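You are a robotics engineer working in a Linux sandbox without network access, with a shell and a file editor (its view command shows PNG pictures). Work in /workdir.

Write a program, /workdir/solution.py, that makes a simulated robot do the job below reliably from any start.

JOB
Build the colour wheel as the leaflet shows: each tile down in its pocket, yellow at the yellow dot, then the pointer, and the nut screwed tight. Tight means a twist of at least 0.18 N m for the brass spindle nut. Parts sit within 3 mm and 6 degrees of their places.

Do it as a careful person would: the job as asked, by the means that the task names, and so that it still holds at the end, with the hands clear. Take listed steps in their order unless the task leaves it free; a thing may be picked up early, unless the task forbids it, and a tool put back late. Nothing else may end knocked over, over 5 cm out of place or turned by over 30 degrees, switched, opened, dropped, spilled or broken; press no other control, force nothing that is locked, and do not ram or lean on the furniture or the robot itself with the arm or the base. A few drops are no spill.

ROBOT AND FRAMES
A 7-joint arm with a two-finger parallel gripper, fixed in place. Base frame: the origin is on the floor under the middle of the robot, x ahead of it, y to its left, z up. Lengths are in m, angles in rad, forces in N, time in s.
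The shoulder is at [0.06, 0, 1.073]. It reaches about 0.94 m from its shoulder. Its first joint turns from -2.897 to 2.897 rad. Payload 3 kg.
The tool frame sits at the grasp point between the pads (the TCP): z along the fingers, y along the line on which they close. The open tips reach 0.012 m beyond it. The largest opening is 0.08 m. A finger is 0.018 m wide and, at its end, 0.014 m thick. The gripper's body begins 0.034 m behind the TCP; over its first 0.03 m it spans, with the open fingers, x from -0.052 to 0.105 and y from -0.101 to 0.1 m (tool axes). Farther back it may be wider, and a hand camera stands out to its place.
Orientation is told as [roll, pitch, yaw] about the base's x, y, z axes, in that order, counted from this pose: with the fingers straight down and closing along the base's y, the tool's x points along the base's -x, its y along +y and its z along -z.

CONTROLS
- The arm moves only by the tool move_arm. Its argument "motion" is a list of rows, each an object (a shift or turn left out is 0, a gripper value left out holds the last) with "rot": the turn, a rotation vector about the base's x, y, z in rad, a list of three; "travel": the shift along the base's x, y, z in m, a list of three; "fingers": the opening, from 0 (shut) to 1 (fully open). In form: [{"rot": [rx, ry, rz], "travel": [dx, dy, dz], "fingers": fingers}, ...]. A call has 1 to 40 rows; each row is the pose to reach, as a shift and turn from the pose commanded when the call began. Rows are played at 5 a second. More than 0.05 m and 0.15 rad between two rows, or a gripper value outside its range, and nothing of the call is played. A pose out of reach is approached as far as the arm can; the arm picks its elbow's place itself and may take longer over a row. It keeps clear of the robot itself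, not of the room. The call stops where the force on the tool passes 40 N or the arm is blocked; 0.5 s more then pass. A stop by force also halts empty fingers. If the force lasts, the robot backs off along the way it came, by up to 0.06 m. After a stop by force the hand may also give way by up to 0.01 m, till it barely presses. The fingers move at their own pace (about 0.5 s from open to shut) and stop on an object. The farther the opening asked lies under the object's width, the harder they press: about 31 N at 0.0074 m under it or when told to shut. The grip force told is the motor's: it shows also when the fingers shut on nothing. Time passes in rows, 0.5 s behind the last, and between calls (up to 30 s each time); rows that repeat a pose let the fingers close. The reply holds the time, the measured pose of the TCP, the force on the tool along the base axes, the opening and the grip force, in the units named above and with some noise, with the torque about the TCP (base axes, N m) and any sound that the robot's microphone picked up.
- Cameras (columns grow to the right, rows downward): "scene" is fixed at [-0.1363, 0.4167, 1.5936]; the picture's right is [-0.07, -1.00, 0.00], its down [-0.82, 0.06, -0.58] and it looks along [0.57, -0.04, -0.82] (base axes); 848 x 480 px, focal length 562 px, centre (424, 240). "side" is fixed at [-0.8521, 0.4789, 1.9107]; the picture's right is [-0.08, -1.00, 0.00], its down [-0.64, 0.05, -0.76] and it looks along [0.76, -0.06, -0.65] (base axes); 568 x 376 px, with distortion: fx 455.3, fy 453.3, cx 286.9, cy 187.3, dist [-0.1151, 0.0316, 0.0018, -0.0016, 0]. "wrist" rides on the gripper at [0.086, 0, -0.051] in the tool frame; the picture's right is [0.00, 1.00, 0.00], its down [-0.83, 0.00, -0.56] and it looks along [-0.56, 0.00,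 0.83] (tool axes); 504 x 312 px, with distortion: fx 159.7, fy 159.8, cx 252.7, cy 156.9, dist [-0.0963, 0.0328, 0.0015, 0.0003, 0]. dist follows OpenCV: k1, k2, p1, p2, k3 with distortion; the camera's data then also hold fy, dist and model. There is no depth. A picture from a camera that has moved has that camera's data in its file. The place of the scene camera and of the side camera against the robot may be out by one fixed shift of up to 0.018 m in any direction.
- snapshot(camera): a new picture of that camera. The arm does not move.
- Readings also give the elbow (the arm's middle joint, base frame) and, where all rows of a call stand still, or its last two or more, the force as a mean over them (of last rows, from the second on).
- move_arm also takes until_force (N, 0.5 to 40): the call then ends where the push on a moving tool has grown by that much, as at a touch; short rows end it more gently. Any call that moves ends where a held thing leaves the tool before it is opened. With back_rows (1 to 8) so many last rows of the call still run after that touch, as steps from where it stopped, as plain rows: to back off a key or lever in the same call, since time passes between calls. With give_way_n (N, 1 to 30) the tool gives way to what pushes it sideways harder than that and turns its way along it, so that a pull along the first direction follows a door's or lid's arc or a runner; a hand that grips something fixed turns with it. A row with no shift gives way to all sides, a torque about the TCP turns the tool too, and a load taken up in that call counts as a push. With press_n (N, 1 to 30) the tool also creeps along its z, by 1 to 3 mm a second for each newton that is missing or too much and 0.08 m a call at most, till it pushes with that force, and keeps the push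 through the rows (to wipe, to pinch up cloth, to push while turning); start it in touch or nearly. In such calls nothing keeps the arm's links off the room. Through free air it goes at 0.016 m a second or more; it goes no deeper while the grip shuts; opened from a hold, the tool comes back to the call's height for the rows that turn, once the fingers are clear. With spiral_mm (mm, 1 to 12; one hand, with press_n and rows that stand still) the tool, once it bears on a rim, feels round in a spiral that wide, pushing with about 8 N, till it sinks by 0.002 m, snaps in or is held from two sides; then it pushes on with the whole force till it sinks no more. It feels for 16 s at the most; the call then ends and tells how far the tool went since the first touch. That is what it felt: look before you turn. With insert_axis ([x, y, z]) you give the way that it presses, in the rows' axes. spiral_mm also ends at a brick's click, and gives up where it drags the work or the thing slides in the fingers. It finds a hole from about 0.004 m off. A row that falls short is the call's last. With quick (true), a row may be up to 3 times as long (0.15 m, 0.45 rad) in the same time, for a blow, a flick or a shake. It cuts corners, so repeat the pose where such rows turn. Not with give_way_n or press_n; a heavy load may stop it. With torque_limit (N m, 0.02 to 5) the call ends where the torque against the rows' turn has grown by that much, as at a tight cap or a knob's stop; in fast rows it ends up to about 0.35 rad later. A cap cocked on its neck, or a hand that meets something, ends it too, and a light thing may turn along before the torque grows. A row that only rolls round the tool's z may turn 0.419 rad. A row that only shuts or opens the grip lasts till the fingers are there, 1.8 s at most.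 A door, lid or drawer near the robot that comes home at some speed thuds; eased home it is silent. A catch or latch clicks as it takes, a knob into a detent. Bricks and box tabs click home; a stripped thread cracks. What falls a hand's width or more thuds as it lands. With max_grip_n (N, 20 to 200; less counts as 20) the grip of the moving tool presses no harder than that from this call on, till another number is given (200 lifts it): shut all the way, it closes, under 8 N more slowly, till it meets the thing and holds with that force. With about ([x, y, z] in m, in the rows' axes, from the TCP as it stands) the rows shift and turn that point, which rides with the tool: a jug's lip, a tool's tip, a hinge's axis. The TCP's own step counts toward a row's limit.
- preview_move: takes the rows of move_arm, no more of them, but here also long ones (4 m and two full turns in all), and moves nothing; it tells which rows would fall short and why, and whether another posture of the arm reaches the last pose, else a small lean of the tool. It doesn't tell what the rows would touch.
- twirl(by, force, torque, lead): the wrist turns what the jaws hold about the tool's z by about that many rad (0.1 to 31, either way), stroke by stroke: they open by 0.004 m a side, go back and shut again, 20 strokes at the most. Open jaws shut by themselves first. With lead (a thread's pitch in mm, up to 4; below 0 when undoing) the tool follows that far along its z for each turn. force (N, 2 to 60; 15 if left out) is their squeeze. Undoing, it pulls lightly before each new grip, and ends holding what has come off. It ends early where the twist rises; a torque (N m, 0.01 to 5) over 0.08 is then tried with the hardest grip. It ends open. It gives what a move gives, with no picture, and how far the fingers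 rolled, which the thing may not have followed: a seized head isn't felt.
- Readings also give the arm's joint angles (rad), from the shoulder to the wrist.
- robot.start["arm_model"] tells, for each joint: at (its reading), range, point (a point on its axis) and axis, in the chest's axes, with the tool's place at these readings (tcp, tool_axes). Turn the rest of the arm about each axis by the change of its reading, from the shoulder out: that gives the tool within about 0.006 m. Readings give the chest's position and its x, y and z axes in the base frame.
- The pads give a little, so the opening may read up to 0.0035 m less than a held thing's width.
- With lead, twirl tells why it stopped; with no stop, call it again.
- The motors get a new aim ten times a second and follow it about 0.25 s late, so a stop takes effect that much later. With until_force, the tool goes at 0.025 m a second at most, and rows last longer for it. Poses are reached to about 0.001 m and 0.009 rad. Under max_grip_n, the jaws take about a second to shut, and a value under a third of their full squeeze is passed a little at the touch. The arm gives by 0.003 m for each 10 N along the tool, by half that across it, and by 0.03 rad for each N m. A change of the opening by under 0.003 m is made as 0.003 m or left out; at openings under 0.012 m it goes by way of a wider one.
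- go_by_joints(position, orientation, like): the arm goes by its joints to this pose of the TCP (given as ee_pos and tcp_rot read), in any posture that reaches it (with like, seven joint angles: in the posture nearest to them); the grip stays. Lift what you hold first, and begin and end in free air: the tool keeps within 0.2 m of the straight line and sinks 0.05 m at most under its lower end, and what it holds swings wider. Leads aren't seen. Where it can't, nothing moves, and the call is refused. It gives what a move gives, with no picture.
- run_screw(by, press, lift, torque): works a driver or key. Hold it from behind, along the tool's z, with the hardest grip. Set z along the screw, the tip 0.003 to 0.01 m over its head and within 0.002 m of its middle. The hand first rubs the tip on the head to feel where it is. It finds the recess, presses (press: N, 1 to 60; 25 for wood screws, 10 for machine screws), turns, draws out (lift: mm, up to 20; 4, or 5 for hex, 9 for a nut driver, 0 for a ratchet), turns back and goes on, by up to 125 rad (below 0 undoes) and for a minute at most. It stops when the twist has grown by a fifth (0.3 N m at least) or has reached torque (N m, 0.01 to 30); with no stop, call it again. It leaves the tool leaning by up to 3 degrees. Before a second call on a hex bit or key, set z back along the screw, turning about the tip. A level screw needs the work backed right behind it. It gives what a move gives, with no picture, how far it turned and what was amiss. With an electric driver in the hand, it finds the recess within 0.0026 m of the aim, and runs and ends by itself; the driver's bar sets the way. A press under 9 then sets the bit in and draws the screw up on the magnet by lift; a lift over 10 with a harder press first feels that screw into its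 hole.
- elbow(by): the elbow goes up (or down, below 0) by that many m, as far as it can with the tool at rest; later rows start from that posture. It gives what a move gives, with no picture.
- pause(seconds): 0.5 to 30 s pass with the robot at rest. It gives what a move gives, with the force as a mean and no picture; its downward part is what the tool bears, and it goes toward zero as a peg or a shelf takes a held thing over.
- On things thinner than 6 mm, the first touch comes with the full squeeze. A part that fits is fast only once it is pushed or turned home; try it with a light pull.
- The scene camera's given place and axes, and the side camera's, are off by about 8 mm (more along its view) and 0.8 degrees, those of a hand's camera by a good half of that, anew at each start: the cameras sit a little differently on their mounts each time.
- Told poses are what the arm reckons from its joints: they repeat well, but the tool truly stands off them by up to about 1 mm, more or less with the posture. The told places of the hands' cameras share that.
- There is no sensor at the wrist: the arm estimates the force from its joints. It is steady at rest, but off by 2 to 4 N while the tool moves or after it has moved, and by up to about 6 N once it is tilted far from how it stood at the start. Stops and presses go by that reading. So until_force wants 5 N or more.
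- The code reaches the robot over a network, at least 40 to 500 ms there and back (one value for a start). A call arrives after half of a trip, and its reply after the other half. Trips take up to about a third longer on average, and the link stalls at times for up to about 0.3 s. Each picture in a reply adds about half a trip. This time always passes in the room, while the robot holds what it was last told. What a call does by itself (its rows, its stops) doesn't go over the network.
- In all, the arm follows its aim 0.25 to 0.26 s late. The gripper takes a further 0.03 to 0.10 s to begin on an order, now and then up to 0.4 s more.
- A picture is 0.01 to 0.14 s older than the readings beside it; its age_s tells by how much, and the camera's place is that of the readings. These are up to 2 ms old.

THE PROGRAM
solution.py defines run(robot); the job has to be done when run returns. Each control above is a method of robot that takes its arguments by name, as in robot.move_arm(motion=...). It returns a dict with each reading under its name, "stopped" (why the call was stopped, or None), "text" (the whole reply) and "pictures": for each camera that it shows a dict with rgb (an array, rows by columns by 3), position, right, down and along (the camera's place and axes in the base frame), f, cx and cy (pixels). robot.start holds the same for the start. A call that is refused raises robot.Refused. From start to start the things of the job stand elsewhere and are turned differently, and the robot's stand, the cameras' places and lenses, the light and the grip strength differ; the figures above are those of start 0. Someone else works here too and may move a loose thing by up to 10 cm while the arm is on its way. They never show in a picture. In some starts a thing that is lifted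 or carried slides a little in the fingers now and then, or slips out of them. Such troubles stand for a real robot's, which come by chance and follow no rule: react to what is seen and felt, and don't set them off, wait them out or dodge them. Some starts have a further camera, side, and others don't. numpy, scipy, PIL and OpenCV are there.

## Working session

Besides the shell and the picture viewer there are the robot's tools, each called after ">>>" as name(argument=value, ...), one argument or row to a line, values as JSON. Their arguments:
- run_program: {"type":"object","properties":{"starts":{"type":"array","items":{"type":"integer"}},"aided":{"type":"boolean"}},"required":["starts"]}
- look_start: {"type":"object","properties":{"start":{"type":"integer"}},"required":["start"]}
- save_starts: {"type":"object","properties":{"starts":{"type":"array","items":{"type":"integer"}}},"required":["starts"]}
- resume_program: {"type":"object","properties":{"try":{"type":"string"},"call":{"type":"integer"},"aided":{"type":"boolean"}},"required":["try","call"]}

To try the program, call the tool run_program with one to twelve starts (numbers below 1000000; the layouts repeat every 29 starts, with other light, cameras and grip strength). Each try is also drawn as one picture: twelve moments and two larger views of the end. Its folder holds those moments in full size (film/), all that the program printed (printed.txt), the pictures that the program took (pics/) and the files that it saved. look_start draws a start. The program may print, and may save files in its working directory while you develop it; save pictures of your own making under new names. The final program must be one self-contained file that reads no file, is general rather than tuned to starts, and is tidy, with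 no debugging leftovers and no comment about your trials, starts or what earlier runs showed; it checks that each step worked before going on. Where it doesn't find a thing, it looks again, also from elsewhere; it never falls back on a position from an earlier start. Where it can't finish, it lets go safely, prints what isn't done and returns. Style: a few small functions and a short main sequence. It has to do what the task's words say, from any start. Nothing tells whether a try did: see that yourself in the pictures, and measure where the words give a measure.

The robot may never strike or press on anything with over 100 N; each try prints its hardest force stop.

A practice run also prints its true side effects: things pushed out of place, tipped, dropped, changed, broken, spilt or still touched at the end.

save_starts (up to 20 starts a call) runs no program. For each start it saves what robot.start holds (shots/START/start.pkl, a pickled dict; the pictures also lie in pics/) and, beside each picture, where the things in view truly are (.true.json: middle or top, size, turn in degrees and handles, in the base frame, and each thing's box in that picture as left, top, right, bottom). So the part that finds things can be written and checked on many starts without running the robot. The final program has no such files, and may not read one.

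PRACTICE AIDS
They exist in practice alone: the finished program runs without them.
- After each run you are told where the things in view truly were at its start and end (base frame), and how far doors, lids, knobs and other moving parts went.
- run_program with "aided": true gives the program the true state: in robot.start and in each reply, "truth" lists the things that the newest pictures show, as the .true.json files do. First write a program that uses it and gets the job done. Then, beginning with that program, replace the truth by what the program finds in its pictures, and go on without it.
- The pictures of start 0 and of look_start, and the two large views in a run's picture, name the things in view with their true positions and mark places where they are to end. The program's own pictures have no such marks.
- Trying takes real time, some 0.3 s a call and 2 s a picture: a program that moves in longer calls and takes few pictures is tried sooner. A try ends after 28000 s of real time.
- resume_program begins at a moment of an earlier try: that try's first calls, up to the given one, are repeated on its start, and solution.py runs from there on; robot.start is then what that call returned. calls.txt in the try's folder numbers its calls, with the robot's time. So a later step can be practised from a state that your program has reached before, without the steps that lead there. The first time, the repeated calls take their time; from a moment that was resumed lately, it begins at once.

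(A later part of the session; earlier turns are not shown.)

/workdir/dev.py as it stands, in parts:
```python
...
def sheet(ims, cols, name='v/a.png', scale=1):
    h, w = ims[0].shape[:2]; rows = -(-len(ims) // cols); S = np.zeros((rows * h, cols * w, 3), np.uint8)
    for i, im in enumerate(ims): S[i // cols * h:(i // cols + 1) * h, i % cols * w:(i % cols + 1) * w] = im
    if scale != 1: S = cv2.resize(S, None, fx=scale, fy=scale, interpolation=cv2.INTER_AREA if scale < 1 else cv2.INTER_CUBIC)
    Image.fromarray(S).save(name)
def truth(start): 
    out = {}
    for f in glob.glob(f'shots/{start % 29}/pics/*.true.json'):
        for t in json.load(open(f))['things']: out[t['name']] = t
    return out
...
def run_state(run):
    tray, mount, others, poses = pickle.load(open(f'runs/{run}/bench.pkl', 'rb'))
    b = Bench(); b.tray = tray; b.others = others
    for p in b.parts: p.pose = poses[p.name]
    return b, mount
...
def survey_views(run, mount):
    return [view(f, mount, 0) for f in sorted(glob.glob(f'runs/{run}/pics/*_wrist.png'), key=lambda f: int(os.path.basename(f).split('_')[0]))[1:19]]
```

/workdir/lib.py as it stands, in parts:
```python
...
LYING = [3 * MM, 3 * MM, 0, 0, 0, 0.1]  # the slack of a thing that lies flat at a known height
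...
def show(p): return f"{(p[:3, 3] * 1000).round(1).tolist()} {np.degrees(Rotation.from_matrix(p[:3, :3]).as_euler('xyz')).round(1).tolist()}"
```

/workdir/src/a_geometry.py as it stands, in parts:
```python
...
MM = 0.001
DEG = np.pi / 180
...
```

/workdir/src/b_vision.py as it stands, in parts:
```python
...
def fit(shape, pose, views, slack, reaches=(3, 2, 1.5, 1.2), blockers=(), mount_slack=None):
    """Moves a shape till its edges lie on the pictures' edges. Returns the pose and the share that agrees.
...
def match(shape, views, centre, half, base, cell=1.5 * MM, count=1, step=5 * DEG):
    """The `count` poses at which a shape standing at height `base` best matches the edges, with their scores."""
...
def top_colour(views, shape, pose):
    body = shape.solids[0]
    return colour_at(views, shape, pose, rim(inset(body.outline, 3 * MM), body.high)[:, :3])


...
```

```bash
cd /workdir; cat src/c_arm.py src/d_bench.py
```

```text
# ---------------------------------------------------------------- the arm

SHOULDER = np.array([0.06, 0.0, 1.073])
UPPER_ARM, FOREARM, FOREARM_BEND, WRIST_OFFSET, TOOL_LENGTH = 0.3266, 0.3928, 12.1 * DEG, 0.088, 0.207
FINGERS_DOWN = np.diag([-1.0, 1.0, -1.0, 1.0])
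MAX_OPENING = 0.08
WIND_RANGE = (-1.65, 3.3)  # the tool's yaw less the arm's bearing that the last joint allows
TOUCH = 8  # N

# Boxes round the robot, each as its lowest and highest corner in mm.
HAND_BOXES = [((-22, -102, -100), (22, 102, -34)), ((-32, -102, -100), (32, 102, -55)),
              ((-52, -15, -90), (0, 15, -50)), ((0, -15, -100), (105, 15, -45)), ((-45, -90, -160), (45, 45, -100))]
WRIST_BOXES = [((-48, -46, -52), (132, 46, 82))]
FOREARM_BOXES = [((-330, -56, -55), (0, 130, 55)), ((0, 0, -45), (50, 130, 45))]


def tool_pose(stance):
    return frame(*stance) @ FINGERS_DOWN


def bearing(point):
    return np.arctan2(point[1] - SHOULDER[1], point[0] - SHOULDER[0])


def radius(point):
    return np.linalg.norm(point[:2] - SHOULDER[:2])


def polar_stance(angle, distance_out, z, pitch, wind):
    return np.r_[SHOULDER[:2] + distance_out * np.array([np.cos(angle), np.sin(angle)]), z, 0, pitch, angle + wind]


def stance_of(tool, near_yaw=None):
    """The stance of a tool pose, wound as near to the given yaw as can be, or else within the wrist's range."""
    stance = np.r_[tool[:3, 3], Rotation.from_matrix((tool @ FINGERS_DOWN)[:3, :3]).as_euler("xyz")]
    near_yaw = bearing(stance) + np.mean(WIND_RANGE) if near_yaw is None else near_yaw
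    stance[5] = near_yaw + wrap(stance[5] - near_yaw)
    return stance


def raised(stance, by):
    return stance + by * np.eye(6)[2]


def between(start, goal, step):
    """Evenly spaced stances after the start, up to the goal."""
    count = int(max(np.linalg.norm(goal[:3] - start[:3]) / step, abs(goal[3:] - start[3:]).sum() / 0.14)) + 1
    return np.linspace(start, goal, count + 1)[1:]


def links(tool):
    """The frames of the wrist and the forearm with the elbow up, and the reach that is left."""
    along, flange = tool[:3, 2], tool[:3, 3] - TOOL_LENGTH * tool[:3, 2]
    left = unit(np.cross(UP, flange - SHOULDER))
    hinge = unit(left - along * (left @ along))
    for _ in range(3):
        centre = flange - WRIST_OFFSET * np.cross(along, hinge)
        stretch = np.linalg.norm(centre - SHOULDER)
        dip = np.arccos(min(1, (stretch ** 2 + FOREARM ** 2 - UPPER_ARM ** 2) / (2 * stretch * FOREARM)))
        forearm = Rotation.from_rotvec(left * (dip + FOREARM_BEND)).apply((centre - SHOULDER) / stretch)
        across = np.cross(forearm, along)
        hinge = unit(np.copysign(1, across @ left) * across + 0.2 * (left - along * (left @ along)))
    frames = [np.r_[np.c_[x, hinge, np.cross(x, hinge), centre], [[0, 0, 0, 1]]]
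              for x in (np.cross(along, hinge), unit(forearm - hinge * (forearm @ hinge)))]
    return *frames, UPPER_ARM + FOREARM - stretch


def finger_boxes(opening):
    inner = opening / 2 / MM
    for half, thickness, back, tip in ((9, 16, -8, 12), (11, 28, -34, -8)):
        yield (-half, inner, back), (half, inner + thickness, tip)
        yield (-half, -inner - thickness, back), (half, -inner, tip)


def gaps(stance, points, opening, load=()):
    """How far each point is from the robot. `load` holds the corners of a carried thing, in the tool frame."""
    tool = tool_pose(stance)
    wrist, forearm, _ = links(tool)
    carried = [(np.min(load, 0) / MM, np.max(load, 0) / MM)] if len(load) else []
    nearest = np.full(len(points), np.inf)
    for pose, boxes in ((tool, [*HAND_BOXES, *finger_boxes(opening), *carried]),
                        (wrist, WRIST_BOXES), (forearm, FOREARM_BOXES)):
        local = ((points[:, :3] - pose[:3, 3]) @ pose[:3, :3] / MM).T
        for low, high in boxes:
            nearest = np.minimum(nearest, sum((x - np.clip(x, a, b)) ** 2 for x, a, b in zip(local, low, high)))
    return np.sqrt(nearest) * MM


def reachable(stance):
    return WIND_RANGE[0] < stance[5] - bearing(stance) < WIND_RANGE[1] and links(tool_pose(stance))[2] > 5 * MM


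class Arm:
    """Keeps the last reading and the last commanded stance."""

    def __init__(self, robot):
        self.robot, self.reading, self.mount = robot, robot.start, np.eye(4)
        self.aim = stance_of(self.tool, bearing(self.reading["ee_pos"]) - self.reading["joint angles"][6])

    @property
    def tool(self):
        return tool_pose([*self.reading["ee_pos"], *self.reading["tcp_rot"]])

    @property
    def stance(self):
        return stance_of(self.tool, self.aim[5])

    @property
    def opening(self):
        return self.reading["width"]

    def play(self, stances, opening=None, **options):
        """Plays stances as the rows of one call. Returns why it was stopped, if it was."""
        rows, start = [], frame(*self.aim)
        for stance in stances:
            turn = Rotation.from_matrix((frame(*stance) @ inverse(start))[:3, :3]).as_rotvec()
            rows.append({"travel": (stance[:3] - self.aim[:3]).tolist(), "rot": turn.tolist()})
            if opening is not None:
                rows[-1]["fingers"] = float(np.clip(opening / MAX_OPENING, 0, 1))
        self.reading, self.aim = self.robot.move_arm(motion=rows, **options), stances[-1].copy()
        if self.reading["stopped"]:
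            self.aim = self.stance
        return self.reading["stopped"]

    def move(self, goal, opening=None, step=0.04, **options):
        """Goes straight to a stance. Returns why it was stopped, if it was."""
        path = between(self.aim, goal, step)
        for leg in np.array_split(path, (len(path) + 19) // 20):
            if self.play(leg, opening, **options):
                return self.reading["stopped"]

    def go(self, goal, opening=None, **options):
        """Moves through free air and makes sure that the tool arrives."""
        stopped = self.move(goal, opening, **options)
        if not stopped and (abs(self.reading["joint angles"][4]) > 0.45 or not self.arrived(goal)):
            self.reading = self.robot.elbow(by=0.1)
            self.aim = self.stance
            stopped = self.move(goal, opening, **options)
        if stopped or not self.arrived(goal):
            self.aim = self.stance
            raise Trouble(f"the arm did not get there ({stopped or 'out of reach'})")

    def arrived(self, goal):
        miss = abs(self.stance - goal)
        return miss[:3].max() < 4 * MM and miss[3:].max() < 0.04

    def grip(self, opening):
        self.play([self.aim], opening)

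    def look(self):
        return View(self.robot.snapshot(camera="wrist")["pictures"]["wrist"], self.mount, self.tool, self.opening)


# ---------------------------------------------------------------- the bench, and finding things on it

SURVEY_HEIGHT = 0.34
LYING = [3 * MM, 3 * MM, 0, 0, 0, 0.1]  # the slack of a thing that lies flat at a known height


class Bench:
    """What is known of the bench: the tray, the parts, and whatever else stands there."""

    def __init__(self):
        self.parts, self.tray = parts_list(), None
        self.others = np.zeros((0, 3))  # points on things that are not of the kit
        self.area = np.zeros((0, 2))  # places that are known to be on the bench
        self.held = self.grip = None  # the part in the hand, and its pose in the tool frame

    @property
    def height(self):
        return BENCH_HEIGHT if self.tray is None else self.tray[2, 3]

    def tray_model(self):
        return tray_shape([(p.shape.kind, heading(p.seat)) for p in self.parts
                           if p.shape.kind in POCKETS and not p.seated])

    def lying(self, but=None):
        return [p for p in self.parts if p.pose is not None and p not in (but, self.held)]

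    def blockers(self, near, but=None):
        """The shapes and poses of the parts that may hide things near a pose."""
        return [(p.shape, p.pose) for p in self.lying(but) if distance(p.pose, near) < 0.15]

    def obstacles(self, but=None):
        """Points to keep clear of, with the berth that each needs as a fourth column."""
        groups = [(self.others[self.others[:, 2] > self.height + LOW_THING], 6 * MM)]
        groups += [(apply(p.pose, p.shape.corners()), 1.5 * MM) for p in self.lying(but)]
        if self.tray is not None:
            top = rim(polygon(TRAY_RADIUS, 60), TRAY_TOP, spacing=1)[:, :3]
            groups += [(apply(self.tray, top), 1.5 * MM), (apply(self.tray, tray_shape([]).corners()), 4 * MM)]
        return np.vstack([np.c_[points, np.full(len(points), berth)] for points, berth in groups])


def survey(arm, bench, centre):
    """Takes two rows of pictures from high above the kit: one on the near side, one on the far side."""
    angle, out, z = bearing(centre), radius(centre), bench.height + SURVEY_HEIGHT
    sweep, rows = np.linspace(0.39, -0.39, 7) / out, []
    for stances in ([polar_stance(angle + a, out - 0.09, z, 0.5, 0) for a in sweep],
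                    [polar_stance(angle - 0.85 * a, out + 0.06, z, 0.75, np.pi) for a in sweep]):
        travel(arm, bench, stances[0], 0)
        rows.append([])
        for stance in stances:
            arm.go(stance)
            rows[-1].append(arm.look())
    return rows


def sight_tray(robot, bench, attempt):
    """Roughly where the tray is, as a fixed camera sees it."""
    cameras = [name for name in ("scene", "side") if name in robot.start["pictures"]]
    camera = cameras[attempt % len(cameras)]
    view = View(robot.snapshot(camera=camera)["pictures"][camera])
    pose, score = match(bench.tray_model(), [view], [0.3, 0], 0.7, bench.height, 3 * MM, step=10 * DEG)[0]
    if score < 0.3 or not 0.3 < radius(pose[:, 3]) < 0.8:
        raise Trouble(f"the {camera} camera does not show the tray")
    return pose


def measure_tray(arm, bench, rough, high_views):
    """Measures the tray and the hand camera's mount from four sides, and turns the tray's x to the yellow dot."""
    shape = bench.tray_model()
    pose = match(shape, high_views, rough[:2, 3], 0.1, bench.height, 2 * MM, step=3 * DEG)[0][0]
    angle, out, views = bearing(pose[:, 3]), radius(pose[:, 3]), []
    arm.go(polar_stance(angle, out - 0.05, arm.aim[2], 0.45, np.pi))
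    for short, height, pitch, wind in ((0.05, 0.19, 0.45, np.pi), (0.03, 0.16, 0, 1.5),
                                       (0.02, 0.16, 0.4, 0), (0.03, 0.16, 0, -1.5)):
        arm.go(polar_stance(angle, out - short, bench.height + height, pitch, wind))
        views.append(arm.look())
    pose, agreement = fit(shape, pose, views, [0.01, 0.01, 0.01, 0, 0, 0.05], (8, 6, 4, 3, 2, 1.5, 1.2),
                          mount_slack=[5 * MM] * 3 + [0.01] * 3)
    if agreement < 0.75:
        raise Trouble("the tray could not be measured")
    arm.mount = inverse(views[0].told) @ views[0].pose
    dot = rim(polygon(6 * MM, 12), POCKET_FLOOR)[:, :3] + [33 * MM, 0, 0]
    hues = np.array([colour_at(views, shape, pose @ frame(yaw=k * 120 * DEG), dot)[0] for k in range(3)])
    wanted = [COLOURS[colour][0] for colour in ("yellow", "blue", "red")]
    errors = [abs(wrap(np.roll(hues, -k) - wanted, 360)).max() for k in range(3)]
    if min(errors) > 35:
        raise Trouble("the tray's dots could not be read")
    bench.tray = pose @ frame(yaw=np.argmin(errors) * 120 * DEG)
    return views


def sightings(shape, views, centre, half, base, count):
    """The likely poses of a shape, each with its quality and colour."""
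    found = []
    for pose, score in match(shape, views, centre, half, base, 2 * MM, count, 7.5 * DEG):
        pose, agreement = fit(shape, pose, views, LYING)
        if score > 0.45 and agreement > 0.6:
            found.append((pose, score * agreement, top_colour(views, shape, pose)))
    return found


def mismatch(part, pose, quality, colour):
    """How badly a sighting suits a part; over 1 it is not that part."""
    hue, saturation, _ = colour
    if part.hue is None:
        wrong_colour = saturation * colour[2] / 0.25
    else:
        wrong_colour = abs(wrap(hue - part.hue, 360)) / 22 + (saturation < 0.15)
    elsewhere = part.pose is None or distance(pose, part.pose) > 15 * MM
    return wrong_colour + 0.2 * elsewhere + 0.3 * (1 - quality)


def identify(bench, kind, views, centre, half):
    """Looks for the loose parts of one kind, notes where they lie and returns those it found."""
    parts = [p for p in bench.parts if p.shape.kind == kind and not p.seated and p is not bench.held]
    found = sightings(parts[0].shape, views, centre, half, bench.height, len(parts) + 3)
    costs = np.array([[min(mismatch(part, *s), 1) for s in found] for part in parts]).reshape(len(parts), -1)
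    pairs = [(parts[i], found[j]) for i, j in zip(*linear_sum_assignment(costs)) if costs[i, j] < 1]
    for part, (pose, _, _) in pairs:
        part.pose = pose
    return [part for part, _ in pairs]


def find_parts(bench, views):
    for kind in {p.shape.kind for p in bench.parts if not p.seated and p is not bench.held}:
        identify(bench, kind, views, bench.tray[:2, 3], 0.6)


def explore(arm, bench, attempt):
    """Finds the tray, the parts, and what else stands in the arm's way."""
    rough = sight_tray(arm.robot, bench, attempt)
    rows = survey(arm, bench, rough[:, 3])
    high_views = rows[0] + rows[1]
    low_views = measure_tray(arm, bench, rough, high_views)
    for view in high_views:
        view.remount(arm.mount)
    find_parts(bench, high_views + low_views)
    bench.area = np.array([p.pose[:2, 3] for p in bench.lying()] + list(bench.tray[:2, 3] + polygon(TRAY_RADIUS)))
    points = standing_things(rows, bench.height)
    off_centre = np.linalg.norm(points[:, :2] - bench.tray[:2, 3], axis=1)
    tray_size = np.where(points[:, 2] < bench.height + LOW_THING, TRAY_RADIUS + 25 * MM, TRAY_RADIUS)
    bench.others = shell(points[off_centre > tray_size], bench.height)
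```

```bash
cd /workdir; cat src/e_plan.py src/f_work.py src/z_debug.py; cat dev.py; cat mk.sh lg.sh
```

```text
# ---------------------------------------------------------------- planning

PICK_HOVER, PLACE_HOVER = 60 * MM, 40 * MM
RELEASE_GAP = 10 * MM  # by how much the fingers open to let go


@dataclass
class Grasp:
    """How a part is taken: the tool's yaw against it, its lean about the closing line and its shift along it."""
    yaw: float
    pitch: float = 0.0
    shift: float = 0.0

    def opening(self, shape):
        return shape.grip_width + 24 * MM + 1.5 * abs(self.shift)

    def tool(self, shape, shut=False):
        """The tool in the part's frame. A leaning tool holds with the corners of its tips."""
        lean = np.sin(self.pitch)
        offset = frame(10 * MM * lean, 0 if shut else self.shift, shape.grip_height + 3 * MM * abs(lean))
        return frame(yaw=self.yaw) @ offset @ frame(pitch=self.pitch) @ FINGERS_DOWN


def leeway(stance, obstacles, opening, load=()):
    """By how much the robot clears the berth of each obstacle point near it."""
    near = obstacles[np.linalg.norm(obstacles[:, :2] - stance[:2], axis=1) < 0.4]
    return np.r_[gaps(stance, near, opening, load) - near[:, 3], 1]


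def hazard(bench, obstacles, stance, opening):
    """How cramped it is to come down to a stance; infinite where it cannot be done."""
    if not reachable(stance):
        return np.inf
    room = np.min([leeway(raised(stance, by), obstacles, opening) for by in (0, PICK_HOVER / 2, PICK_HOVER)], 0)
    if room.min() <= 0:
        return np.inf
    # Low things may carry pins too thin to be seen, so the hand had better not pass over them.
    others = bench.others[np.linalg.norm(bench.others[:, :2] - stance[:2], axis=1) < 0.25]
    others = np.c_[others[:, :2], np.maximum(others[:, 2], bench.height + 0.09)]
    return (0.5 * np.log1p(np.exp(-gaps(stance, others, opening) / (12 * MM)).sum())
            + 1.5 * np.log1p(np.exp(-room / (5 * MM)).sum()))


def pick_options(bench, part, pose, pitches):
    """The grasps by which a part at this pose can be picked up, each with its cost, the best first."""
    obstacles, options = bench.obstacles(part), []
    yaws = np.arange(0, 360, 360 / (part.shape.flats or 36)) * DEG
    for grasp in itertools.starmap(Grasp, itertools.product(yaws, pitches, (0, -25 * MM, 25 * MM))):
        stance = stance_of(pose @ grasp.tool(part.shape))
        cost = hazard(bench, obstacles, stance, grasp.opening(part.shape))
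        if np.isfinite(cost):
            strain = 3 * np.exp(-links(tool_pose(stance))[2] / (10 * MM))
            options.append((cost + strain + 2 * abs(grasp.pitch) + 100 * abs(grasp.shift), grasp))
    return sorted(options, key=lambda option: option[0])


def direct_grasp(bench, part, pose):
    """The best upright grasp that takes a part from this pose to its seat, or None."""
    obstacles, best = bench.obstacles(part), (np.inf, None)
    for cost, grasp in pick_options(bench, part, pose, [0]):
        if cost < best[0]:
            start, end = (stance_of(p @ grasp.tool(part.shape, True)) for p in (pose, bench.tray @ part.seat))
            cost += hazard(bench, obstacles, end, part.shape.grip_width + RELEASE_GAP) + 0.3 * abs(end[5] - start[5])
            cost += 0.3 * abs(end[5] - bearing(end) - np.mean(WIND_RANGE))
            best = min(best, (cost, grasp), key=lambda option: option[0])
    return best[1]


def bench_spots(bench, spacing):
    """A grid of places on the bench, among the parts."""
    grid = ground_grid(bench.tray[:2, 3], 0.6, spacing, bench.height).reshape(-1, 3)
    return grid[Delaunay(bench.area).find_simplex(grid[:, :2]) >= 0]


def free_spot(bench, part, grip, tool):
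    """A pose on the bench where a part held in this grip can be put down, and from which it can be seated."""
    obstacles, size = bench.obstacles(part), np.hypot(*part.shape.corners()[:, :2].T).max()
    spots = bench_spots(bench, 20 * MM)
    spots = spots[cKDTree(np.r_[obstacles[:, :2], bench.others[:, :2]]).query(spots[:, :2])[0] > size + 12 * MM]
    spots = [s for s in spots if np.linalg.norm(s - bench.tray[:3, 3]) > TRAY_RADIUS and radius(s) < 0.77]
    for turn in (0, 0.4, -0.4, 0.8, -0.8, 1.6, -1.6):
        for spot in sorted(spots, key=lambda s: np.linalg.norm(s - tool[:3, 3]))[:40]:
            pose = frame(*spot, yaw=heading(tool @ grip) + bearing(spot) - bearing(tool[:, 3]) + turn)
            stance = stance_of(pose @ inverse(grip))
            if hazard(bench, obstacles, stance, part.shape.grip_width + RELEASE_GAP) < 4 and direct_grasp(bench, part, pose):
                return pose
    raise Trouble(f"there is no free spot for the {part.name}")


def routes(bench, start, goal):
    """Ways between two stances, the low and short ones first. Those with a stop turn the hand there."""
    stops = [] if bench.tray is None else sorted(
        bench_spots(bench, 50 * MM)[:, :2], key=lambda s: np.linalg.norm(s - start[:2]) + np.linalg.norm(s - goal[:2]))
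    for z in sorted({max(start[2], goal[2], bench.height + h) for h in (0.088, 0.13, 0.2, SURVEY_HEIGHT)}):
        up, over = raised(start, z - start[2]), raised(goal, z - goal[2])
        yield [start, up, over, goal]
        for stop in stops:
            yield [start, up, np.r_[stop, up[2:]], np.r_[stop, over[2:]], over, goal]


def travel(arm, bench, goal, opening=None):
    """Brings the tool to a stance by a way that is clear."""
    obstacles, width = bench.obstacles(), max(arm.opening, opening or 0)
    load = () if bench.held is None else apply(bench.grip, bench.held.shape.corners())
    needed = min(4 * MM, *(leeway(s, obstacles, width, load).min() - 1 * MM for s in (arm.aim, goal)))
    for route in routes(bench, arm.aim, goal):
        legs = [(a, b) for a, b in zip(route, route[1:]) if abs(a - b).max() > 3 * MM or b is goal]
        stances = np.vstack([between(a, b, 15 * MM) for a, b in legs])
        if all(links(tool_pose(s))[2] > 0 and leeway(s, obstacles, width, load).min() > needed
               for s in [*stances[::5], *stances]):
            for _, stance in legs:
                arm.go(stance, opening)
            return
    raise Trouble("there is no clear way for the arm")


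# ---------------------------------------------------------------- handling the parts

IN_HAND = [2 * MM, 2 * MM, 1.5 * MM, 0.04, 0.04, 0.08]
TRAY_BODY = Shape("tray", [Prism(polygon(TRAY_RADIUS), 0, TRAY_TOP - 1 * MM)], None, None)
NUT_TORQUE = 0.3  # N m


def search(arm, bench, part):
    """Looks over the whole bench for a part whose place is not known."""
    rows = survey(arm, bench, bench.tray[:, 3])
    find_parts(bench, rows[0] + rows[1])
    if part.pose is None:
        raise Trouble(f"the {part.name} was not found")


def confirm_place(arm, bench, part):
    """Measures the part under the hand again, since someone may have moved it."""
    expected, view = part.pose, arm.look()
    for half in (15 * MM, 0.14):
        if part in identify(bench, part.shape.kind, [view], expected[:2, 3], half):
            break
    else:
        part.pose = None
        raise Trouble(f"the {part.name} is no longer where it was")
    turn = wrap(heading(part.pose) - heading(expected), 2 * np.pi / part.shape.symmetry)
    part.pose = part.pose @ frame(yaw=heading(expected) + turn - heading(part.pose))
    if distance(part.pose, expected) > 5 * MM or abs(turn) > 10 * DEG and part.shape.kind != "nut":
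        raise Trouble(f"the {part.name} has moved")


def pick(arm, bench, part, grasp):
    shape = part.shape
    travel(arm, bench, raised(stance_of(part.pose @ grasp.tool(shape)), PICK_HOVER), grasp.opening(shape))
    confirm_place(arm, bench, part)
    stance = stance_of(part.pose @ grasp.tool(shape), arm.aim[5])
    arm.go(raised(stance, PICK_HOVER - 15 * MM))
    if arm.move(stance, until_force=TOUCH):
        raise Trouble(f"the hand met something on its way down to the {part.name}")
    arm.grip(0)
    if abs(arm.opening - shape.grip_width) > 1.5 * MM:
        raise Trouble(f"the fingers shut to {arm.opening / MM:.1f} mm, which is not the {part.name}")
    bench.held, bench.grip = part, inverse(arm.tool) @ part.pose
    bench.grip[1, 3] = 0
    arm.go(raised(arm.aim, PICK_HOVER), step=0.02)


def measure_grip(arm, bench, view):
    """Measures how the held part sits in the fingers, since it may have slid."""
    part = bench.held
    if abs(arm.opening - part.shape.grip_width) > 3 * MM:
        raise Trouble(f"the {part.name} has slipped out")
    guess = arm.tool @ bench.grip
    pose, agreement = fit(part.shape, guess, [view], IN_HAND, (5, 3, 2, 1.5, 1.2))
    if agreement < 0.6:
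        raise Trouble(f"the {part.name} could not be seen in the hand")
    bench.grip = inverse(arm.tool) @ pose


def measure_seat(arm, bench, view):
    """Where the held part has to go, as this picture shows the tray."""
    blockers = bench.blockers(bench.tray) + [(bench.held.shape, arm.tool @ bench.grip)]
    tray, agreement = fit(bench.tray_model(), bench.tray, [view], [1 * MM, 1 * MM, 0, 0, 0, 0.01], blockers=blockers)
    if agreement < 0.5:
        raise Trouble("the tray is not where it was")
    return tray @ bench.held.seat


def let_go(arm, bench, pose):
    part, bench.held = bench.held, None
    part.pose = pose
    arm.grip(part.shape.grip_width + RELEASE_GAP)
    arm.go(raised(arm.aim, PLACE_HOVER), step=0.02)


def lower(arm, stance):
    """Lowers the held part onto its place with a light touch. Returns how far it stays above it."""
    arm.go(raised(stance, 14 * MM), step=0.02)
    arm.move(raised(stance, -1.5 * MM), step=3 * MM, until_force=TOUCH)
    return arm.stance[2] - stance[2]


def put_down(arm, bench):
    """Lays the held part on a free spot of the bench."""
    pose = free_spot(bench, bench.held, bench.grip, arm.tool)
    travel(arm, bench, raised(stance_of(pose @ inverse(bench.grip)), PICK_HOVER))
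    measure_grip(arm, bench, arm.look())
    lower(arm, stance_of(pose @ inverse(bench.grip), arm.aim[5]))
    let_go(arm, bench, pose)


def bring_to_seat(arm, bench):
    """Holds the part over its seat and returns the stance at which it would be home."""
    part = bench.held
    travel(arm, bench, raised(stance_of(bench.tray @ part.seat @ inverse(bench.grip)), PLACE_HOVER))
    view = arm.look()
    measure_grip(arm, bench, view)
    stance = stance_of(measure_seat(arm, bench, view) @ inverse(bench.grip), arm.aim[5])
    arm.go(raised(stance, PLACE_HOVER - 3 * MM))
    return stance


def sits_home(bench, part, views):
    seat = bench.tray @ part.seat
    blockers = bench.blockers(seat, part) + [(TRAY_BODY, bench.tray)]
    pose, agreement = fit(part.shape, seat, views, [1 * MM, 1 * MM, 1.5 * MM, 0.04, 0.04, 0.05], blockers=blockers)
    miss = inverse(seat) @ pose
    note(f"  home? {part.name} agreement {agreement:.2f} miss {show(miss)}")
    return agreement > 0.55 and np.linalg.norm(miss[:3, 3]) < 2.2 * MM and max(tilt(miss), abs(heading(miss))) < 4 * DEG


def insert(arm, bench):
    """Sets the held tile into its pocket, or the pointer onto the spindle."""
    part, stance = bench.held, bring_to_seat(arm, bench)
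    above = lower(arm, stance) if part.shape.kind in POCKETS else thread_on(arm, stance)
    if above > 2 * MM:
        raise Trouble(f"the {part.name} stuck {above / MM:.1f} mm above its seat")
    let_go(arm, bench, bench.tray @ part.seat)
    part.seated = sits_home(bench, part, [arm.look()])
    if not part.seated:
        raise Trouble(f"the {part.name} does not sit right")


def thread_on(arm, stance):
    arm.move(raised(stance, -1.5 * MM), step=3 * MM, until_force=TOUCH)
    return arm.stance[2] - stance[2]


def screw_on(arm, bench):
    """Sets the held nut on the spindle and turns it till it is tight."""
    nut, stance = bench.held, bring_to_seat(arm, bench)
    start = raised(stance, 7.5 * MM)
    arm.move(start, step=3 * MM, until_force=TOUCH)
    for _ in range(4):
        arm.reading = arm.robot.twirl(by=25, lead=THREAD_PITCH_MM, torque=NUT_TORQUE)
        note(f"  twirl {arm.reading['text']}")
        if arm.reading["stopped"]:
            break
    arm.aim = stance_of(arm.tool, bearing(arm.stance) - arm.reading["joint angles"][6])
    note(f"  nut ends {(arm.stance - stance).round(4)}")
    let_go(arm, bench, bench.tray @ nut.seat)
    nut.seated = True


def recover(arm, bench):
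    """Gets the hand clear after a step that failed."""
    if bench.held is not None and arm.opening < bench.held.shape.grip_width - 3 * MM:
        bench.held.pose, bench.held = None, None
    if bench.held is None:
        arm.grip(max(arm.opening, 25 * MM))
    if arm.aim[2] < bench.height + 0.085:
        arm.move(raised(arm.aim, bench.height + 0.09 - arm.aim[2]), step=0.02)


def install(arm, bench, part):
    """One attempt at bringing a part home, from wherever it is."""
    if part.pose is None:
        search(arm, bench, part)
    if bench.held is None:
        grasp = direct_grasp(bench, part, part.pose)
        if grasp is None:
            options = pick_options(bench, part, part.pose, np.arange(-45, 46, 7.5) * DEG)
            if not options:
                raise Trouble(f"the {part.name} is out of reach")
            pick(arm, bench, part, options[0][1])
            return put_down(arm, bench)
        pick(arm, bench, part, grasp)
    (screw_on if part.shape.kind == "nut" else insert)(arm, bench)


def next_part(bench):
    """The nearest part of the first step that is not finished, or None."""
    left = [p for p in bench.parts if not p.seated]
    return bench.held or min(left, default=None, key=lambda p: (p.step, 9 if p.pose is None else radius(p.pose[:, 3])))


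def run(robot):
    arm, bench = Arm(robot), Bench()
    explore(arm, bench, 0)
    failures = 0
    while (part := next_part(bench)) and failures < 6:
        try:
            install(arm, bench, part)
        except Trouble as trouble:
            failures += 1
            print(f"{trouble}; trying again")
            recover(arm, bench)
    arm.move(raised(arm.aim, 0.1))


# ---- development instrumentation
import time as _time, pickle as _pickle, traceback as _tb
_log = None
_state = {}
def note(text):
    global _log
    if _log is None: _log = open("log.txt", "w")
    print(text, file=_log, flush=True)
def show(pose):
    return f"{(pose[:3, 3] * 1000).round(1).tolist()} {np.degrees(Rotation.from_matrix(pose[:3, :3]).as_euler('xyz')).round(1).tolist()}"
def _wrap(name, after):
    f = globals()[name]
    def g(*a, **k):
        t = _time.process_time(); r = f(*a, **k); after(r, _time.process_time() - t, *a, **k); return r
    globals()[name] = g
_run = run
class _Spy:
    def __init__(self, robot): self._r, self.n = robot, 0
    def __getattr__(self, name):
        f = getattr(self._r, name)
        if not callable(f) or isinstance(f, type): return f
        def g(**k):
            self.n += 1; r = f(**k)
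            extra = {a: b for a, b in r.items() if a not in ('stopped','text','time','ee_pos','tcp_rot','force','torque','width','finger_force','joint angles','elbow','chest position','chest axes','pictures','mean force','taken') and not a.startswith('joints allow')}
            if name == 'snapshot': note(f"#{self.n} snap {k['camera']}")
            else: note(f"#{self.n} {name} {len(k.get('motion', []))} {({a: b for a, b in k.items() if a != 'motion'}) or ''} t={r['time']} p={r['ee_pos']} r={r['tcp_rot']} F={r['force']} w={r['width']} q={np.round(r['joint angles'], 2).tolist()} {'STOP ' + r['stopped'] if r['stopped'] else ''} {extra or ''}")
            return r
        return g
def run(robot):
    t = _time.time(); spy = _Spy(robot)
    _wrap("fit", lambda r, dt, shape, pose, views, *a, **k: len(views) < 5 and note(f"  fit {shape.kind} ag={r[1]:.2f} d={show(inverse(pose) @ r[0])}"))
    _wrap("direct_grasp", lambda r, dt, bench, part, pose: note(f"PLAN {part.name} {show(pose)} {r} {dt:.1f}s"))
    _wrap("free_spot", lambda r, dt, *a: note(f"SPOT {show(r)} {dt:.1f}s"))
    _wrap("sightings", lambda r, dt, shape, *a: note(f"  seen {shape.kind} {dt:.1f}s " + "; ".join(f"{(p[:2, 3] * 1000).round().tolist()} q={q:.2f} hsv={c.round(2).tolist()}" for p, q, c in r)))
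    def saved(r, dt, arm, bench, *a):
        note(f"EXPLORED tray {show(bench.tray)} mount {show(arm.mount)} missing {[p.name for p in bench.parts if p.pose is None]} {dt:.1f}s")
        _pickle.dump((bench.tray, arm.mount, bench.others, {p.name: p.pose for p in bench.parts}), open("bench.pkl", "wb"))
    _wrap("explore", saved)
    _wrap("pick", lambda r, dt, arm, bench, part, grasp: note(f"PICKED {part.name} {grasp} w={arm.opening}"))
    _init = Trouble.__init__
    def init(self, text): _init(self, text); note(f"TROUBLE {text}")
    Trouble.__init__ = init
    try: _run(spy)
    finally: note(f"END real {_time.time() - t:.0f}s cpu {_time.process_time():.0f}s")
import glob, json, os, pickle, time, sys
from lib import *
from PIL import Image
MOUNT = np.eye(4); MOUNT[:3, :3] = Rotation.from_matrix(np.c_[[0, 1, 0], [-0.829, 0, -0.559], [-0.559, 0, 0.829]]).as_matrix(); MOUNT[:3, 3] = 0.086, 0, -0.051
def picture(path):
    d = json.load(open(path[:-4] + '.json')); d['rgb'] = np.array(Image.open(path).convert('RGB'))
    for k in ('position', 'right', 'down', 'along'): d[k] = np.array(d[k])
    return d
def view(path, mount=np.eye(4), opening=0.08):
    v = View(picture(path), mount)
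    if 'wrist' in path: v.tool = v.told @ inverse(MOUNT); v.opening = opening
    v.path = path
    return v
def wrist(run, **k): return [view(p, **k) for p in sorted(glob.glob(f'runs/{run}/pics/*_wrist.png'))]
def sheet(ims, cols, name='v/a.png', scale=1):
    h, w = ims[0].shape[:2]; rows = -(-len(ims) // cols); S = np.zeros((rows * h, cols * w, 3), np.uint8)
    for i, im in enumerate(ims): S[i // cols * h:(i // cols + 1) * h, i % cols * w:(i % cols + 1) * w] = im
    if scale != 1: S = cv2.resize(S, None, fx=scale, fy=scale, interpolation=cv2.INTER_AREA if scale < 1 else cv2.INTER_CUBIC)
    Image.fromarray(S).save(name)
def truth(start): 
    out = {}
    for f in glob.glob(f'shots/{start % 29}/pics/*.true.json'):
        for t in json.load(open(f))['things']: out[t['name']] = t
    return out
def overlay(v, shape, pose, blockers=(), half=55, up=5, reach=1.2, centre=None, dots=True):
    c = v.project(apply(pose, np.array([0, 0, 0.012]))) if centre is None else np.array(centre, float)
    M = np.array([[up, 0, up * (half - c[0])], [0, up, up * (half - c[1])]])
    im = cv2.warpAffine(v.rgb, M, (2 * half * up, 2 * half * up), flags=cv2.INTER_CUBIC)
    if dots:
        pts, normals, edge, found = find_edges(v, shape, pose, reach, blockers)
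        px = v.project(apply(pose, pts)); miss = ((px - edge) * normals).sum(1)
        for p, m, f in zip(px, miss, found):
            q = (M @ np.r_[p, 1]).round().astype(int)
            cv2.circle(im, tuple(map(int, q)), 2, (0, 255, 0) if f and abs(m) < 0.6 else (255, 0, 0) if f else (255, 255, 255), -1)
    return im
def run_state(run):
    tray, mount, others, poses = pickle.load(open(f'runs/{run}/bench.pkl', 'rb'))
    b = Bench(); b.tray = tray; b.others = others
    for p in b.parts: p.pose = poses[p.name]
    return b, mount
def call_view(run, n, mount, opening=None):
    import re
    snaps = []; w = 0
    for l in open(f'runs/{run}/log.txt'):
        if l[0] == '#' and ' w=' in l: w = float(re.search(r' w=([-\d.e]+)', l)[1])
        if l[0] == '#' and 'snap wrist' in l: snaps.append((int(l.split()[0][1:]), w))
    files = sorted(glob.glob(f'runs/{run}/pics/*_wrist.png'), key=lambda f: int(os.path.basename(f).split('_')[0]))[1:]
    i = [s[0] for s in snaps].index(n)
    return view(files[i], mount, snaps[i][1] if opening is None else opening)
def survey_views(run, mount):
    return [view(f, mount, 0) for f in sorted(glob.glob(f'runs/{run}/pics/*_wrist.png'), key=lambda f: int(os.path.basename(f).split('_')[0]))[1:19]]
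cd /workdir; cat src/[a-f]_*.py > final.py; cat final.py src/z_debug.py > solution.py; cat final.py > lib.py
printf '\ndef note(t): pass\ndef show(p): return f"{(p[:3, 3] * 1000).round(1).tolist()} {np.degrees(Rotation.from_matrix(p[:3, :3]).as_euler(%s)).round(1).tolist()}"\n' "'xyz'" >> lib.py
python3 -m pyflakes solution.py 2>/dev/null; python3 -c "import solution"
# usage: lg.sh run from to : compact log
sed -n "/^#$2 /,/^#$3 /p" runs/$1/log.txt | sed -e 's/ q=\[[^]]*\]//' -e 's/np.float64//g' -e 's/move_arm/mv/' | cut -c1-${4:-190}
```

View /workdir/v/a.png

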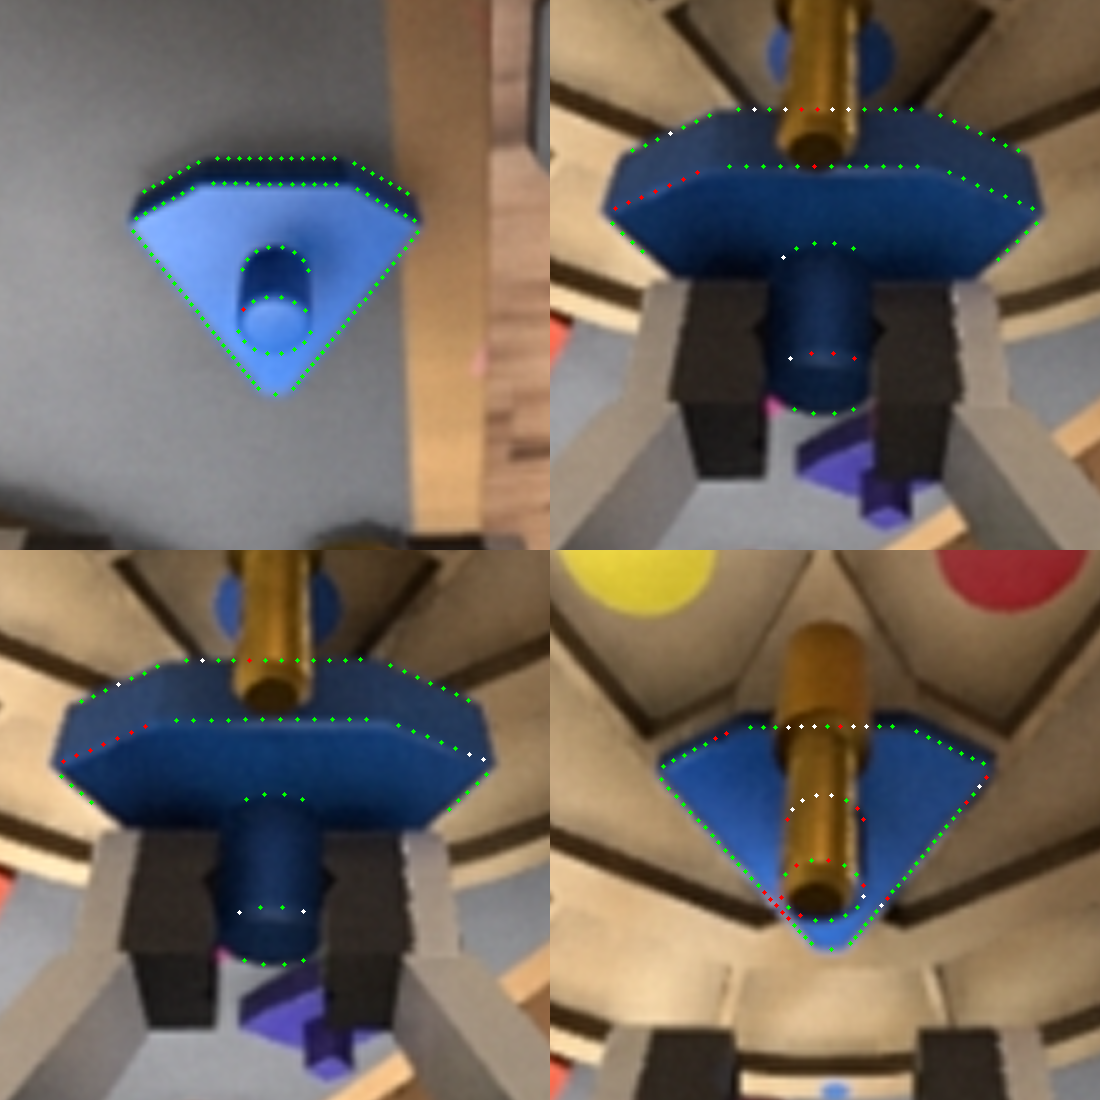

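```bash
cd /workdir; cat t23.py; ls runs/009; ls runs/009/pics | head -50; ls runs
```

```text
from dev import *
run='009_start17'; b,m=run_state(run); p=b.parts[2]; sh=p.shape
v=call_view(run,48,m,0.036); pose,ag=fit(sh,p.pose,[v],LYING); print(show(pose),ag); ims=[overlay(v,sh,pose)]
grip=inverse(tool_pose([0.5322,0.1397,0.769,-0.002,0.001,2.231]))@pose
for n in (57,63):
    v=call_view(run,n,m,0.0126); q,ag=fit(sh,v.tool@grip,[v],IN_HAND,(5,3,2,1.5,1.2)); print(show(inverse(v.tool@grip)@q),ag); ims.append(overlay(v,sh,q))
v=call_view(run,69,m,0.0224); q,ag=fit(sh,b.tray@p.seat,[v],[1 * MM, 1 * MM, 1.5 * MM, 0.04, 0.04, 0.05],blockers=[(TRAY_BODY,b.tray)]); ims.append(overlay(v,sh,q,[(TRAY_BODY,b.tray)]))
sheet(ims,2)
003_start0
004_start0
005_start0
006_start0
007_start0
007_start26
008_start21
008_start22
009_start17ls: cannot access 'runs/009': No such file or directory
ls: cannot access 'runs/009/pics': No such file or directory
```

```bash
cd /workdir; sh lg.sh 009_start17 46 72 230; grep -E "seen|EXPLORED" runs/009_start17/log.txt | cut -c1-300 | head
```

```text
#46 mv 11  t=86.2 p=[0.5347, 0.1399, 0.8999] r=[-0.002, 0.0, 2.236] F=[-1.5, 0.8, -0.4] w=0.036  
#47 mv 2  t=87.2 p=[0.5346, 0.1396, 0.8296] r=[-0.002, 0.001, 2.231] F=[0.1, -0.4, 2.1] w=0.036  
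#48 snap wrist
  fit kite ag=0.98 d=[-0.5, 1.3, 0.0] [0.0, 0.0, 0.6]
  fit kite ag=0.17 d=[-0.5, 0.3, 0.0] [0.0, 0.0, -0.5]
  fit kite ag=0.23 d=[-0.2, -0.8, 0.0] [0.0, 0.0, -4.1]
  fit kite ag=0.23 d=[-0.2, -0.8, 0.0] [0.0, 0.0, -4.1]
  fit kite ag=0.23 d=[-0.2, -0.8, 0.0] [0.0, 0.0, -4.1]
  fit kite ag=0.23 d=[-0.2, -0.8, 0.0] [0.0, 0.0, -4.1]
  seen kite 0.2s [533.0, 140.0] q=0.92 hsv=[217.58, 0.6, 0.92]
#49 mv 1  t=88.3 p=[0.5325, 0.1403, 0.8146] r=[-0.002, 0.001, 2.231] F=[0.2, 0.1, 0.5] w=0.036  
#50 mv 2 {'until_force': 8} t=90.7 p=[0.5322, 0.1397, 0.7691] r=[-0.002, 0.001, 2.231] F=[-1.6, -0.1, -0.9] w=0.036  
#51 mv 1  t=91.7 p=[0.5322, 0.1397, 0.769] r=[-0.002, 0.001, 2.231] F=[-1.6, -0.1, -1.0] w=0.0126  
#52 mv 3  t=92.9 p=[0.5326, 0.1393, 0.829] r=[0.0, 0.001, 2.231] F=[0.6, -0.4, -1.7] w=0.0126  
PICKED blue kite tile Grasp(yaw=(0.0), pitch=0, shift=0) w=0.0126
#53 mv 5  t=94.7 p=[0.4593, 0.3193, 0.831] r=[-0.002, 0.001, 2.231] F=[-1.0, 1.3, -0.6] w=0.0126  
#54 mv 5  t=96.3 p=[0.4589, 0.3182, 0.8306] r=[0.0, 0.003, 2.881] F=[-0.8, 1.0, 0.9] w=0.0126  
#55 mv 2  t=97.3 p=[0.4794, 0.3761, 0.8309] r=[0.001, 0.003, 2.883] F=[0.0, -0.9, -0.3] w=0.0126  
#56 mv 1  t=98.1 p=[0.4794, 0.376, 0.8308] r=[0.0, 0.003, 2.881] F=[0.1, -0.7, -0.4] w=0.0126  
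#57 snap wrist
  fit kite ag=0.72 d=[0.6, -0.2, -0.6] [-1.0, -0.4, -0.2]
  fit tray ag=0.99 d=[0.2, 0.3, 0.0] [0.0, 0.0, -0.0]
#58 mv 1  t=99.1 p=[0.4796, 0.376, 0.8281] r=[0.017, 0.007, 2.89] F=[-0.2, -0.6, 0.1] w=0.0126  
#59 mv 2  t=100.1 p=[0.4801, 0.3768, 0.8055] r=[0.017, 0.007, 2.892] F=[0.1, 0.2, 0.3] w=0.0126  
#60 mv 6 {'until_force': 8} t=101.9 p=[0.4799, 0.3769, 0.7971] r=[0.015, 0.007, 2.892] F=[-1.3, 1.2, 2.6] w=0.0126 STOP stopped in row 6: the force on the tool changed by as much as was asked; the commanded pose now lies on the ro
TROUBLE the blue kite tile stuck 5.3 mm above its seat
#61 mv 2  t=102.9 p=[0.4796, 0.3766, 0.8296] r=[0.017, 0.007, 2.89] F=[-0.7, 0.5, -1.2] w=0.0126  
#62 mv 1  t=103.7 p=[0.4794, 0.3764, 0.8316] r=[0.017, 0.007, 2.89] F=[-0.9, 0.6, -0.9] w=0.0126  
#63 snap wrist
  fit kite ag=0.81 d=[-0.6, -0.3, -0.1] [0.0, 1.4, 0.4]
  fit tray ag=1.00 d=[0.3, 0.4, 0.0] [0.0, 0.0, -0.0]
#64 mv 1  t=104.7 p=[0.4796, 0.3765, 0.8291] r=[0.012, -0.013, 2.882] F=[0.3, 1.5, 1.1] w=0.0126  
#65 mv 2  t=105.7 p=[0.4795, 0.3765, 0.8053] r=[0.012, -0.013, 2.883] F=[-1.1, -0.5, -0.1] w=0.0126  
#66 mv 6 {'until_force': 8} t=107.5 p=[0.4799, 0.3768, 0.7913] r=[0.01, -0.013, 2.882] F=[-1.6, -1.0, 4.3] w=0.0126  
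#67 mv 1  t=108.5 p=[0.4797, 0.3764, 0.7899] r=[0.01, -0.013, 2.882] F=[-0.7, -0.3, 0.3] w=0.0224  
#68 mv 3  t=109.7 p=[0.479, 0.3758, 0.8301] r=[0.01, -0.013, 2.882] F=[0.2, -0.5, -0.2] w=0.0224  
#69 snap wrist
  fit kite ag=0.67 d=[-0.4, -0.5, -0.6] [0.8, 0.3, 0.7]
  home? blue kite tile agreement 0.67 miss [-0.4, -0.5, -0.6] [0.8, 0.3, 0.7]
#70 mv 7  t=112.0 p=[0.4788, 0.3758, 1.0808] r=[0.014, -0.012, 2.882] F=[-0.1, 0.8, -0.2] w=0.0  
#71 mv 15  t=115.7 p=[0.1622, 0.4798, 1.0807] r=[-0.002, 0.501, 1.355] F=[-0.3, -0.3, -0.9] w=0.0  
#72 mv 1  t=116.5 p=[0.1627, 0.4797, 1.0806] r=[0.0, 0.501, 1.356] F=[-0.3, 0.1, -1.0] w=0.0  
  seen ring 7.0s [298.0, 407.0] q=0.52 hsv=[246.32, 0.45, 0.66]
  seen nut 2.9s [452.0, 212.0] q=0.56 hsv=[38.71, 0.77, 0.47]
  seen kite 5.4s [534.0, 140.0] q=0.54 hsv=[215.71, 0.71, 0.8]
  seen triangle 6.2s 
  seen pointer 4.2s 
EXPLORED tray [508.8, 368.7, 740.6] [0.0, 0.0, 45.7] mount [3.2, -1.9, -1.0] [0.1, 0.3, -0.6] missing ['yellow kite tile', 'red kite tile', 'orange triangle tile', 'violet triangle tile', 'green triangle tile', 'yellow ring tile', 'red ring tile', 'blue ring tile', 'orange ring tile', 'violet ring t
  seen kite 0.2s [533.0, 140.0] q=0.92 hsv=[217.58, 0.6, 0.92]
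  seen ring 5.3s [223.0, 612.0] q=0.52 hsv=[181.31, 0.65, 0.82]
  seen nut 2.2s 
  seen kite 4.3s 
```

```bash
cd /workdir; rm -f v/a.png; cat > t24.py <<'E'
from dev import *
run='009_start17'; b,m=run_state(run)
vs=survey_views(run,m)
sheet([vs[i].rgb for i in (1,3,5,8,10,12)],2,scale=1.2)
for kind in ('kite','triangle','ring','nut','pointer'):
    sh=[p for p in b.parts if p.shape.kind==kind][0].shape
    n=len([p for p in b.parts if p.shape.kind==kind])
    t=time.time()
    ms=match(sh,vs,b.tray[:2,3],0.6,b.height,2*MM,n+3,7.5*DEG); t1=time.time()-t
    for pose,score in ms:
        q,ag=fit(sh,pose,vs,LYING); q2,ag2=fit(sh,pose,vs,LYING,(2,1.5,1.2))
        print(kind,show(pose),round(score,2),round(ag,2),round(ag2,2),top_colour(vs,sh,q).round(2))
    print(t1,time.time()-t)
for t in truth(17).values(): print(t['name'],t.get('middle'),t.get('turn'))
E
python3 t24.py
```

```text
kite [614.8, 188.7, 740.6] [0.0, 0.0, 75.0] 0.93 0.44 0.44 [52.95  0.77  0.92]
kite [700.8, 282.7, 740.6] [0.0, 0.0, -120.0] 0.84 0.58 0.58 [357.     0.72   0.76]
kite [532.8, 140.7, 740.6] [0.0, 0.0, 127.5] 0.84 0.65 0.65 [215.71   0.71   0.8 ]
kite [432.8, 560.7, 740.6] [0.0, 0.0, 97.5] 0.62 0.43 0.42 [40.44  0.55  0.96]
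kite [276.8, 524.7, 740.6] [0.0, 0.0, 7.5] 0.61 0.38 0.36 [55.42  0.55  0.97]
kite [344.8, 568.7, 740.6] [0.0, 0.0, 112.5] 0.61 0.41 0.42 [76.64  0.55  0.85]
4.752848148345947 7.169153928756714
triangle [750.8, 144.7, 740.6] [0.0, 0.0, 60.0] 0.88 0.49 0.5 [19.06  0.75  0.89]
triangle [684.8, 110.7, 740.6] [0.0, 0.0, 45.0] 0.79 0.5 0.49 [132.     0.61   0.58]
triangle [652.8, 36.7, 740.6] [0.0, 0.0, 30.0] 0.76 0.5 0.51 [281.45   0.61   0.71]
triangle [498.8, 416.7, 740.6] [0.0, 0.0, 105.0] 0.6 0.39 0.36 [33.23  0.35  0.74]
triangle [166.8, 968.7, 740.6] [0.0, 0.0, 45.0] 0.6 0.27 0.24 [9.85 0.2  0.33]
triangle [562.8, 488.7, 740.6] [0.0, 0.0, 75.0] 0.58 0.33 0.33 [34.77  0.28  0.76]
4.732320070266724 6.2918829917907715
ring [434.8, 560.7, 740.6] [0.0, 0.0, 45.0] 0.89 0.55 0.55 [38.86  0.54  0.96]
ring [274.8, 526.7, 740.6] [0.0, 0.0, 60.0] 0.89 0.52 0.52 [55.62  0.55  0.98]
ring [344.8, 568.7, 740.6] [0.0, 0.0, 52.5] 0.87 0.53 0.54 [80.85  0.56  0.91]
ring [396.8, 500.7, 740.6] [0.0, 0.0, 45.0] 0.87 0.55 0.55 [9.71 0.58 0.92]
ring [194.8, 488.7, 740.6] [0.0, 0.0, -150.0] 0.86 0.59 0.59 [19.74  0.63  0.96]
ring [226.8, 612.7, 740.6] [0.0, 0.0, -112.5] 0.85 0.51 0.5 [181.77   0.69   0.86]
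ring [350.8, 452.7, 740.6] [0.0, 0.0, 37.5] 0.84 0.58 0.58 [325.83   0.58   0.87]
ring [396.8, 622.7, 740.6] [0.0, 0.0, 45.0] 0.82 0.56 0.57 [214.35   0.56   0.9 ]
ring [96.8, 608.7, 740.6] [0.0, 0.0, -105.0] 0.81 0.5 0.5 [132.24   0.6    0.74]
ring [412.8, 696.7, 740.6] [0.0, 0.0, 127.5] 0.77 0.58 0.58 [357.19   0.64   0.85]
ring [288.8, 656.7, 740.6] [0.0, 0.0, 75.0] 0.77 0.51 0.51 [279.05   0.54   0.84]
ring [298.8, 408.7, 740.6] [0.0, 0.0, 22.5] 0.75 0.69 0.69 [246.32   0.45   0.66]
ring [616.8, 186.7, 740.6] [0.0, 0.0, 22.5] 0.62 0.35 0.34 [53.64  0.76  0.91]
ring [440.8, 438.7, 740.6] [0.0, 0.0, 135.0] 0.58 0.35 0.33 [33.8   0.35  0.89]
ring [532.8, 140.7, 740.6] [0.0, 0.0, 67.5] 0.57 0.49 0.49 [214.47   0.7    0.78]
4.496529817581177 8.199393272399902
nut [450.8, 212.7, 740.6] [0.0, 0.0, 22.5] 0.84 0.67 0.67 [38.71  0.77  0.47]
nut [40.8, 662.7, 740.6] [0.0, 0.0, 15.0] 0.8 0.54 0.53 [2.11 0.65 0.95]
nut [476.8, 378.7, 740.6] [0.0, 0.0, 22.5] 0.59 0.27 0.27 [2.3357e+02 1.5000e-01 7.6000e-01]
nut [48.8, 838.7, 740.6] [0.0, 0.0, 15.0] 0.54 0.26 0.28 [10.11  0.68  0.83]
2.2414932250976562 2.9104433059692383
pointer [838.8, 238.7, 740.6] [0.0, 0.0, 82.5] 0.58 0.48 0.47 [3.3e+02 5.0e-02 2.4e-01]
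pointer [110.8, 570.7, 740.6] [0.0, 0.0, 30.0] 0.48 0.27 0.28 [32.51  0.45  0.87]
pointer [26.8, 584.7, 740.6] [0.0, 0.0, 0.0] 0.45 0.24 0.24 [31.71  0.43  0.95]
pointer [434.8, 484.7, 740.6] [0.0, 0.0, 7.5] 0.44 0.28 0.28 [5.81 0.09 0.67]
3.6860554218292236 4.700265884399414
yellow ring tile None None
amber ring tile None None
orange ring tile None None
vermilion ring tile None None
red ring tile None None
magenta ring tile None None
violet ring tile None None
indigo ring tile None None
blue ring tile None None
teal ring tile None None
green ring tile None None
lime ring tile None None
yellow kite tile None None
orange triangle tile None None
red kite tile None None
violet triangle tile None None
```

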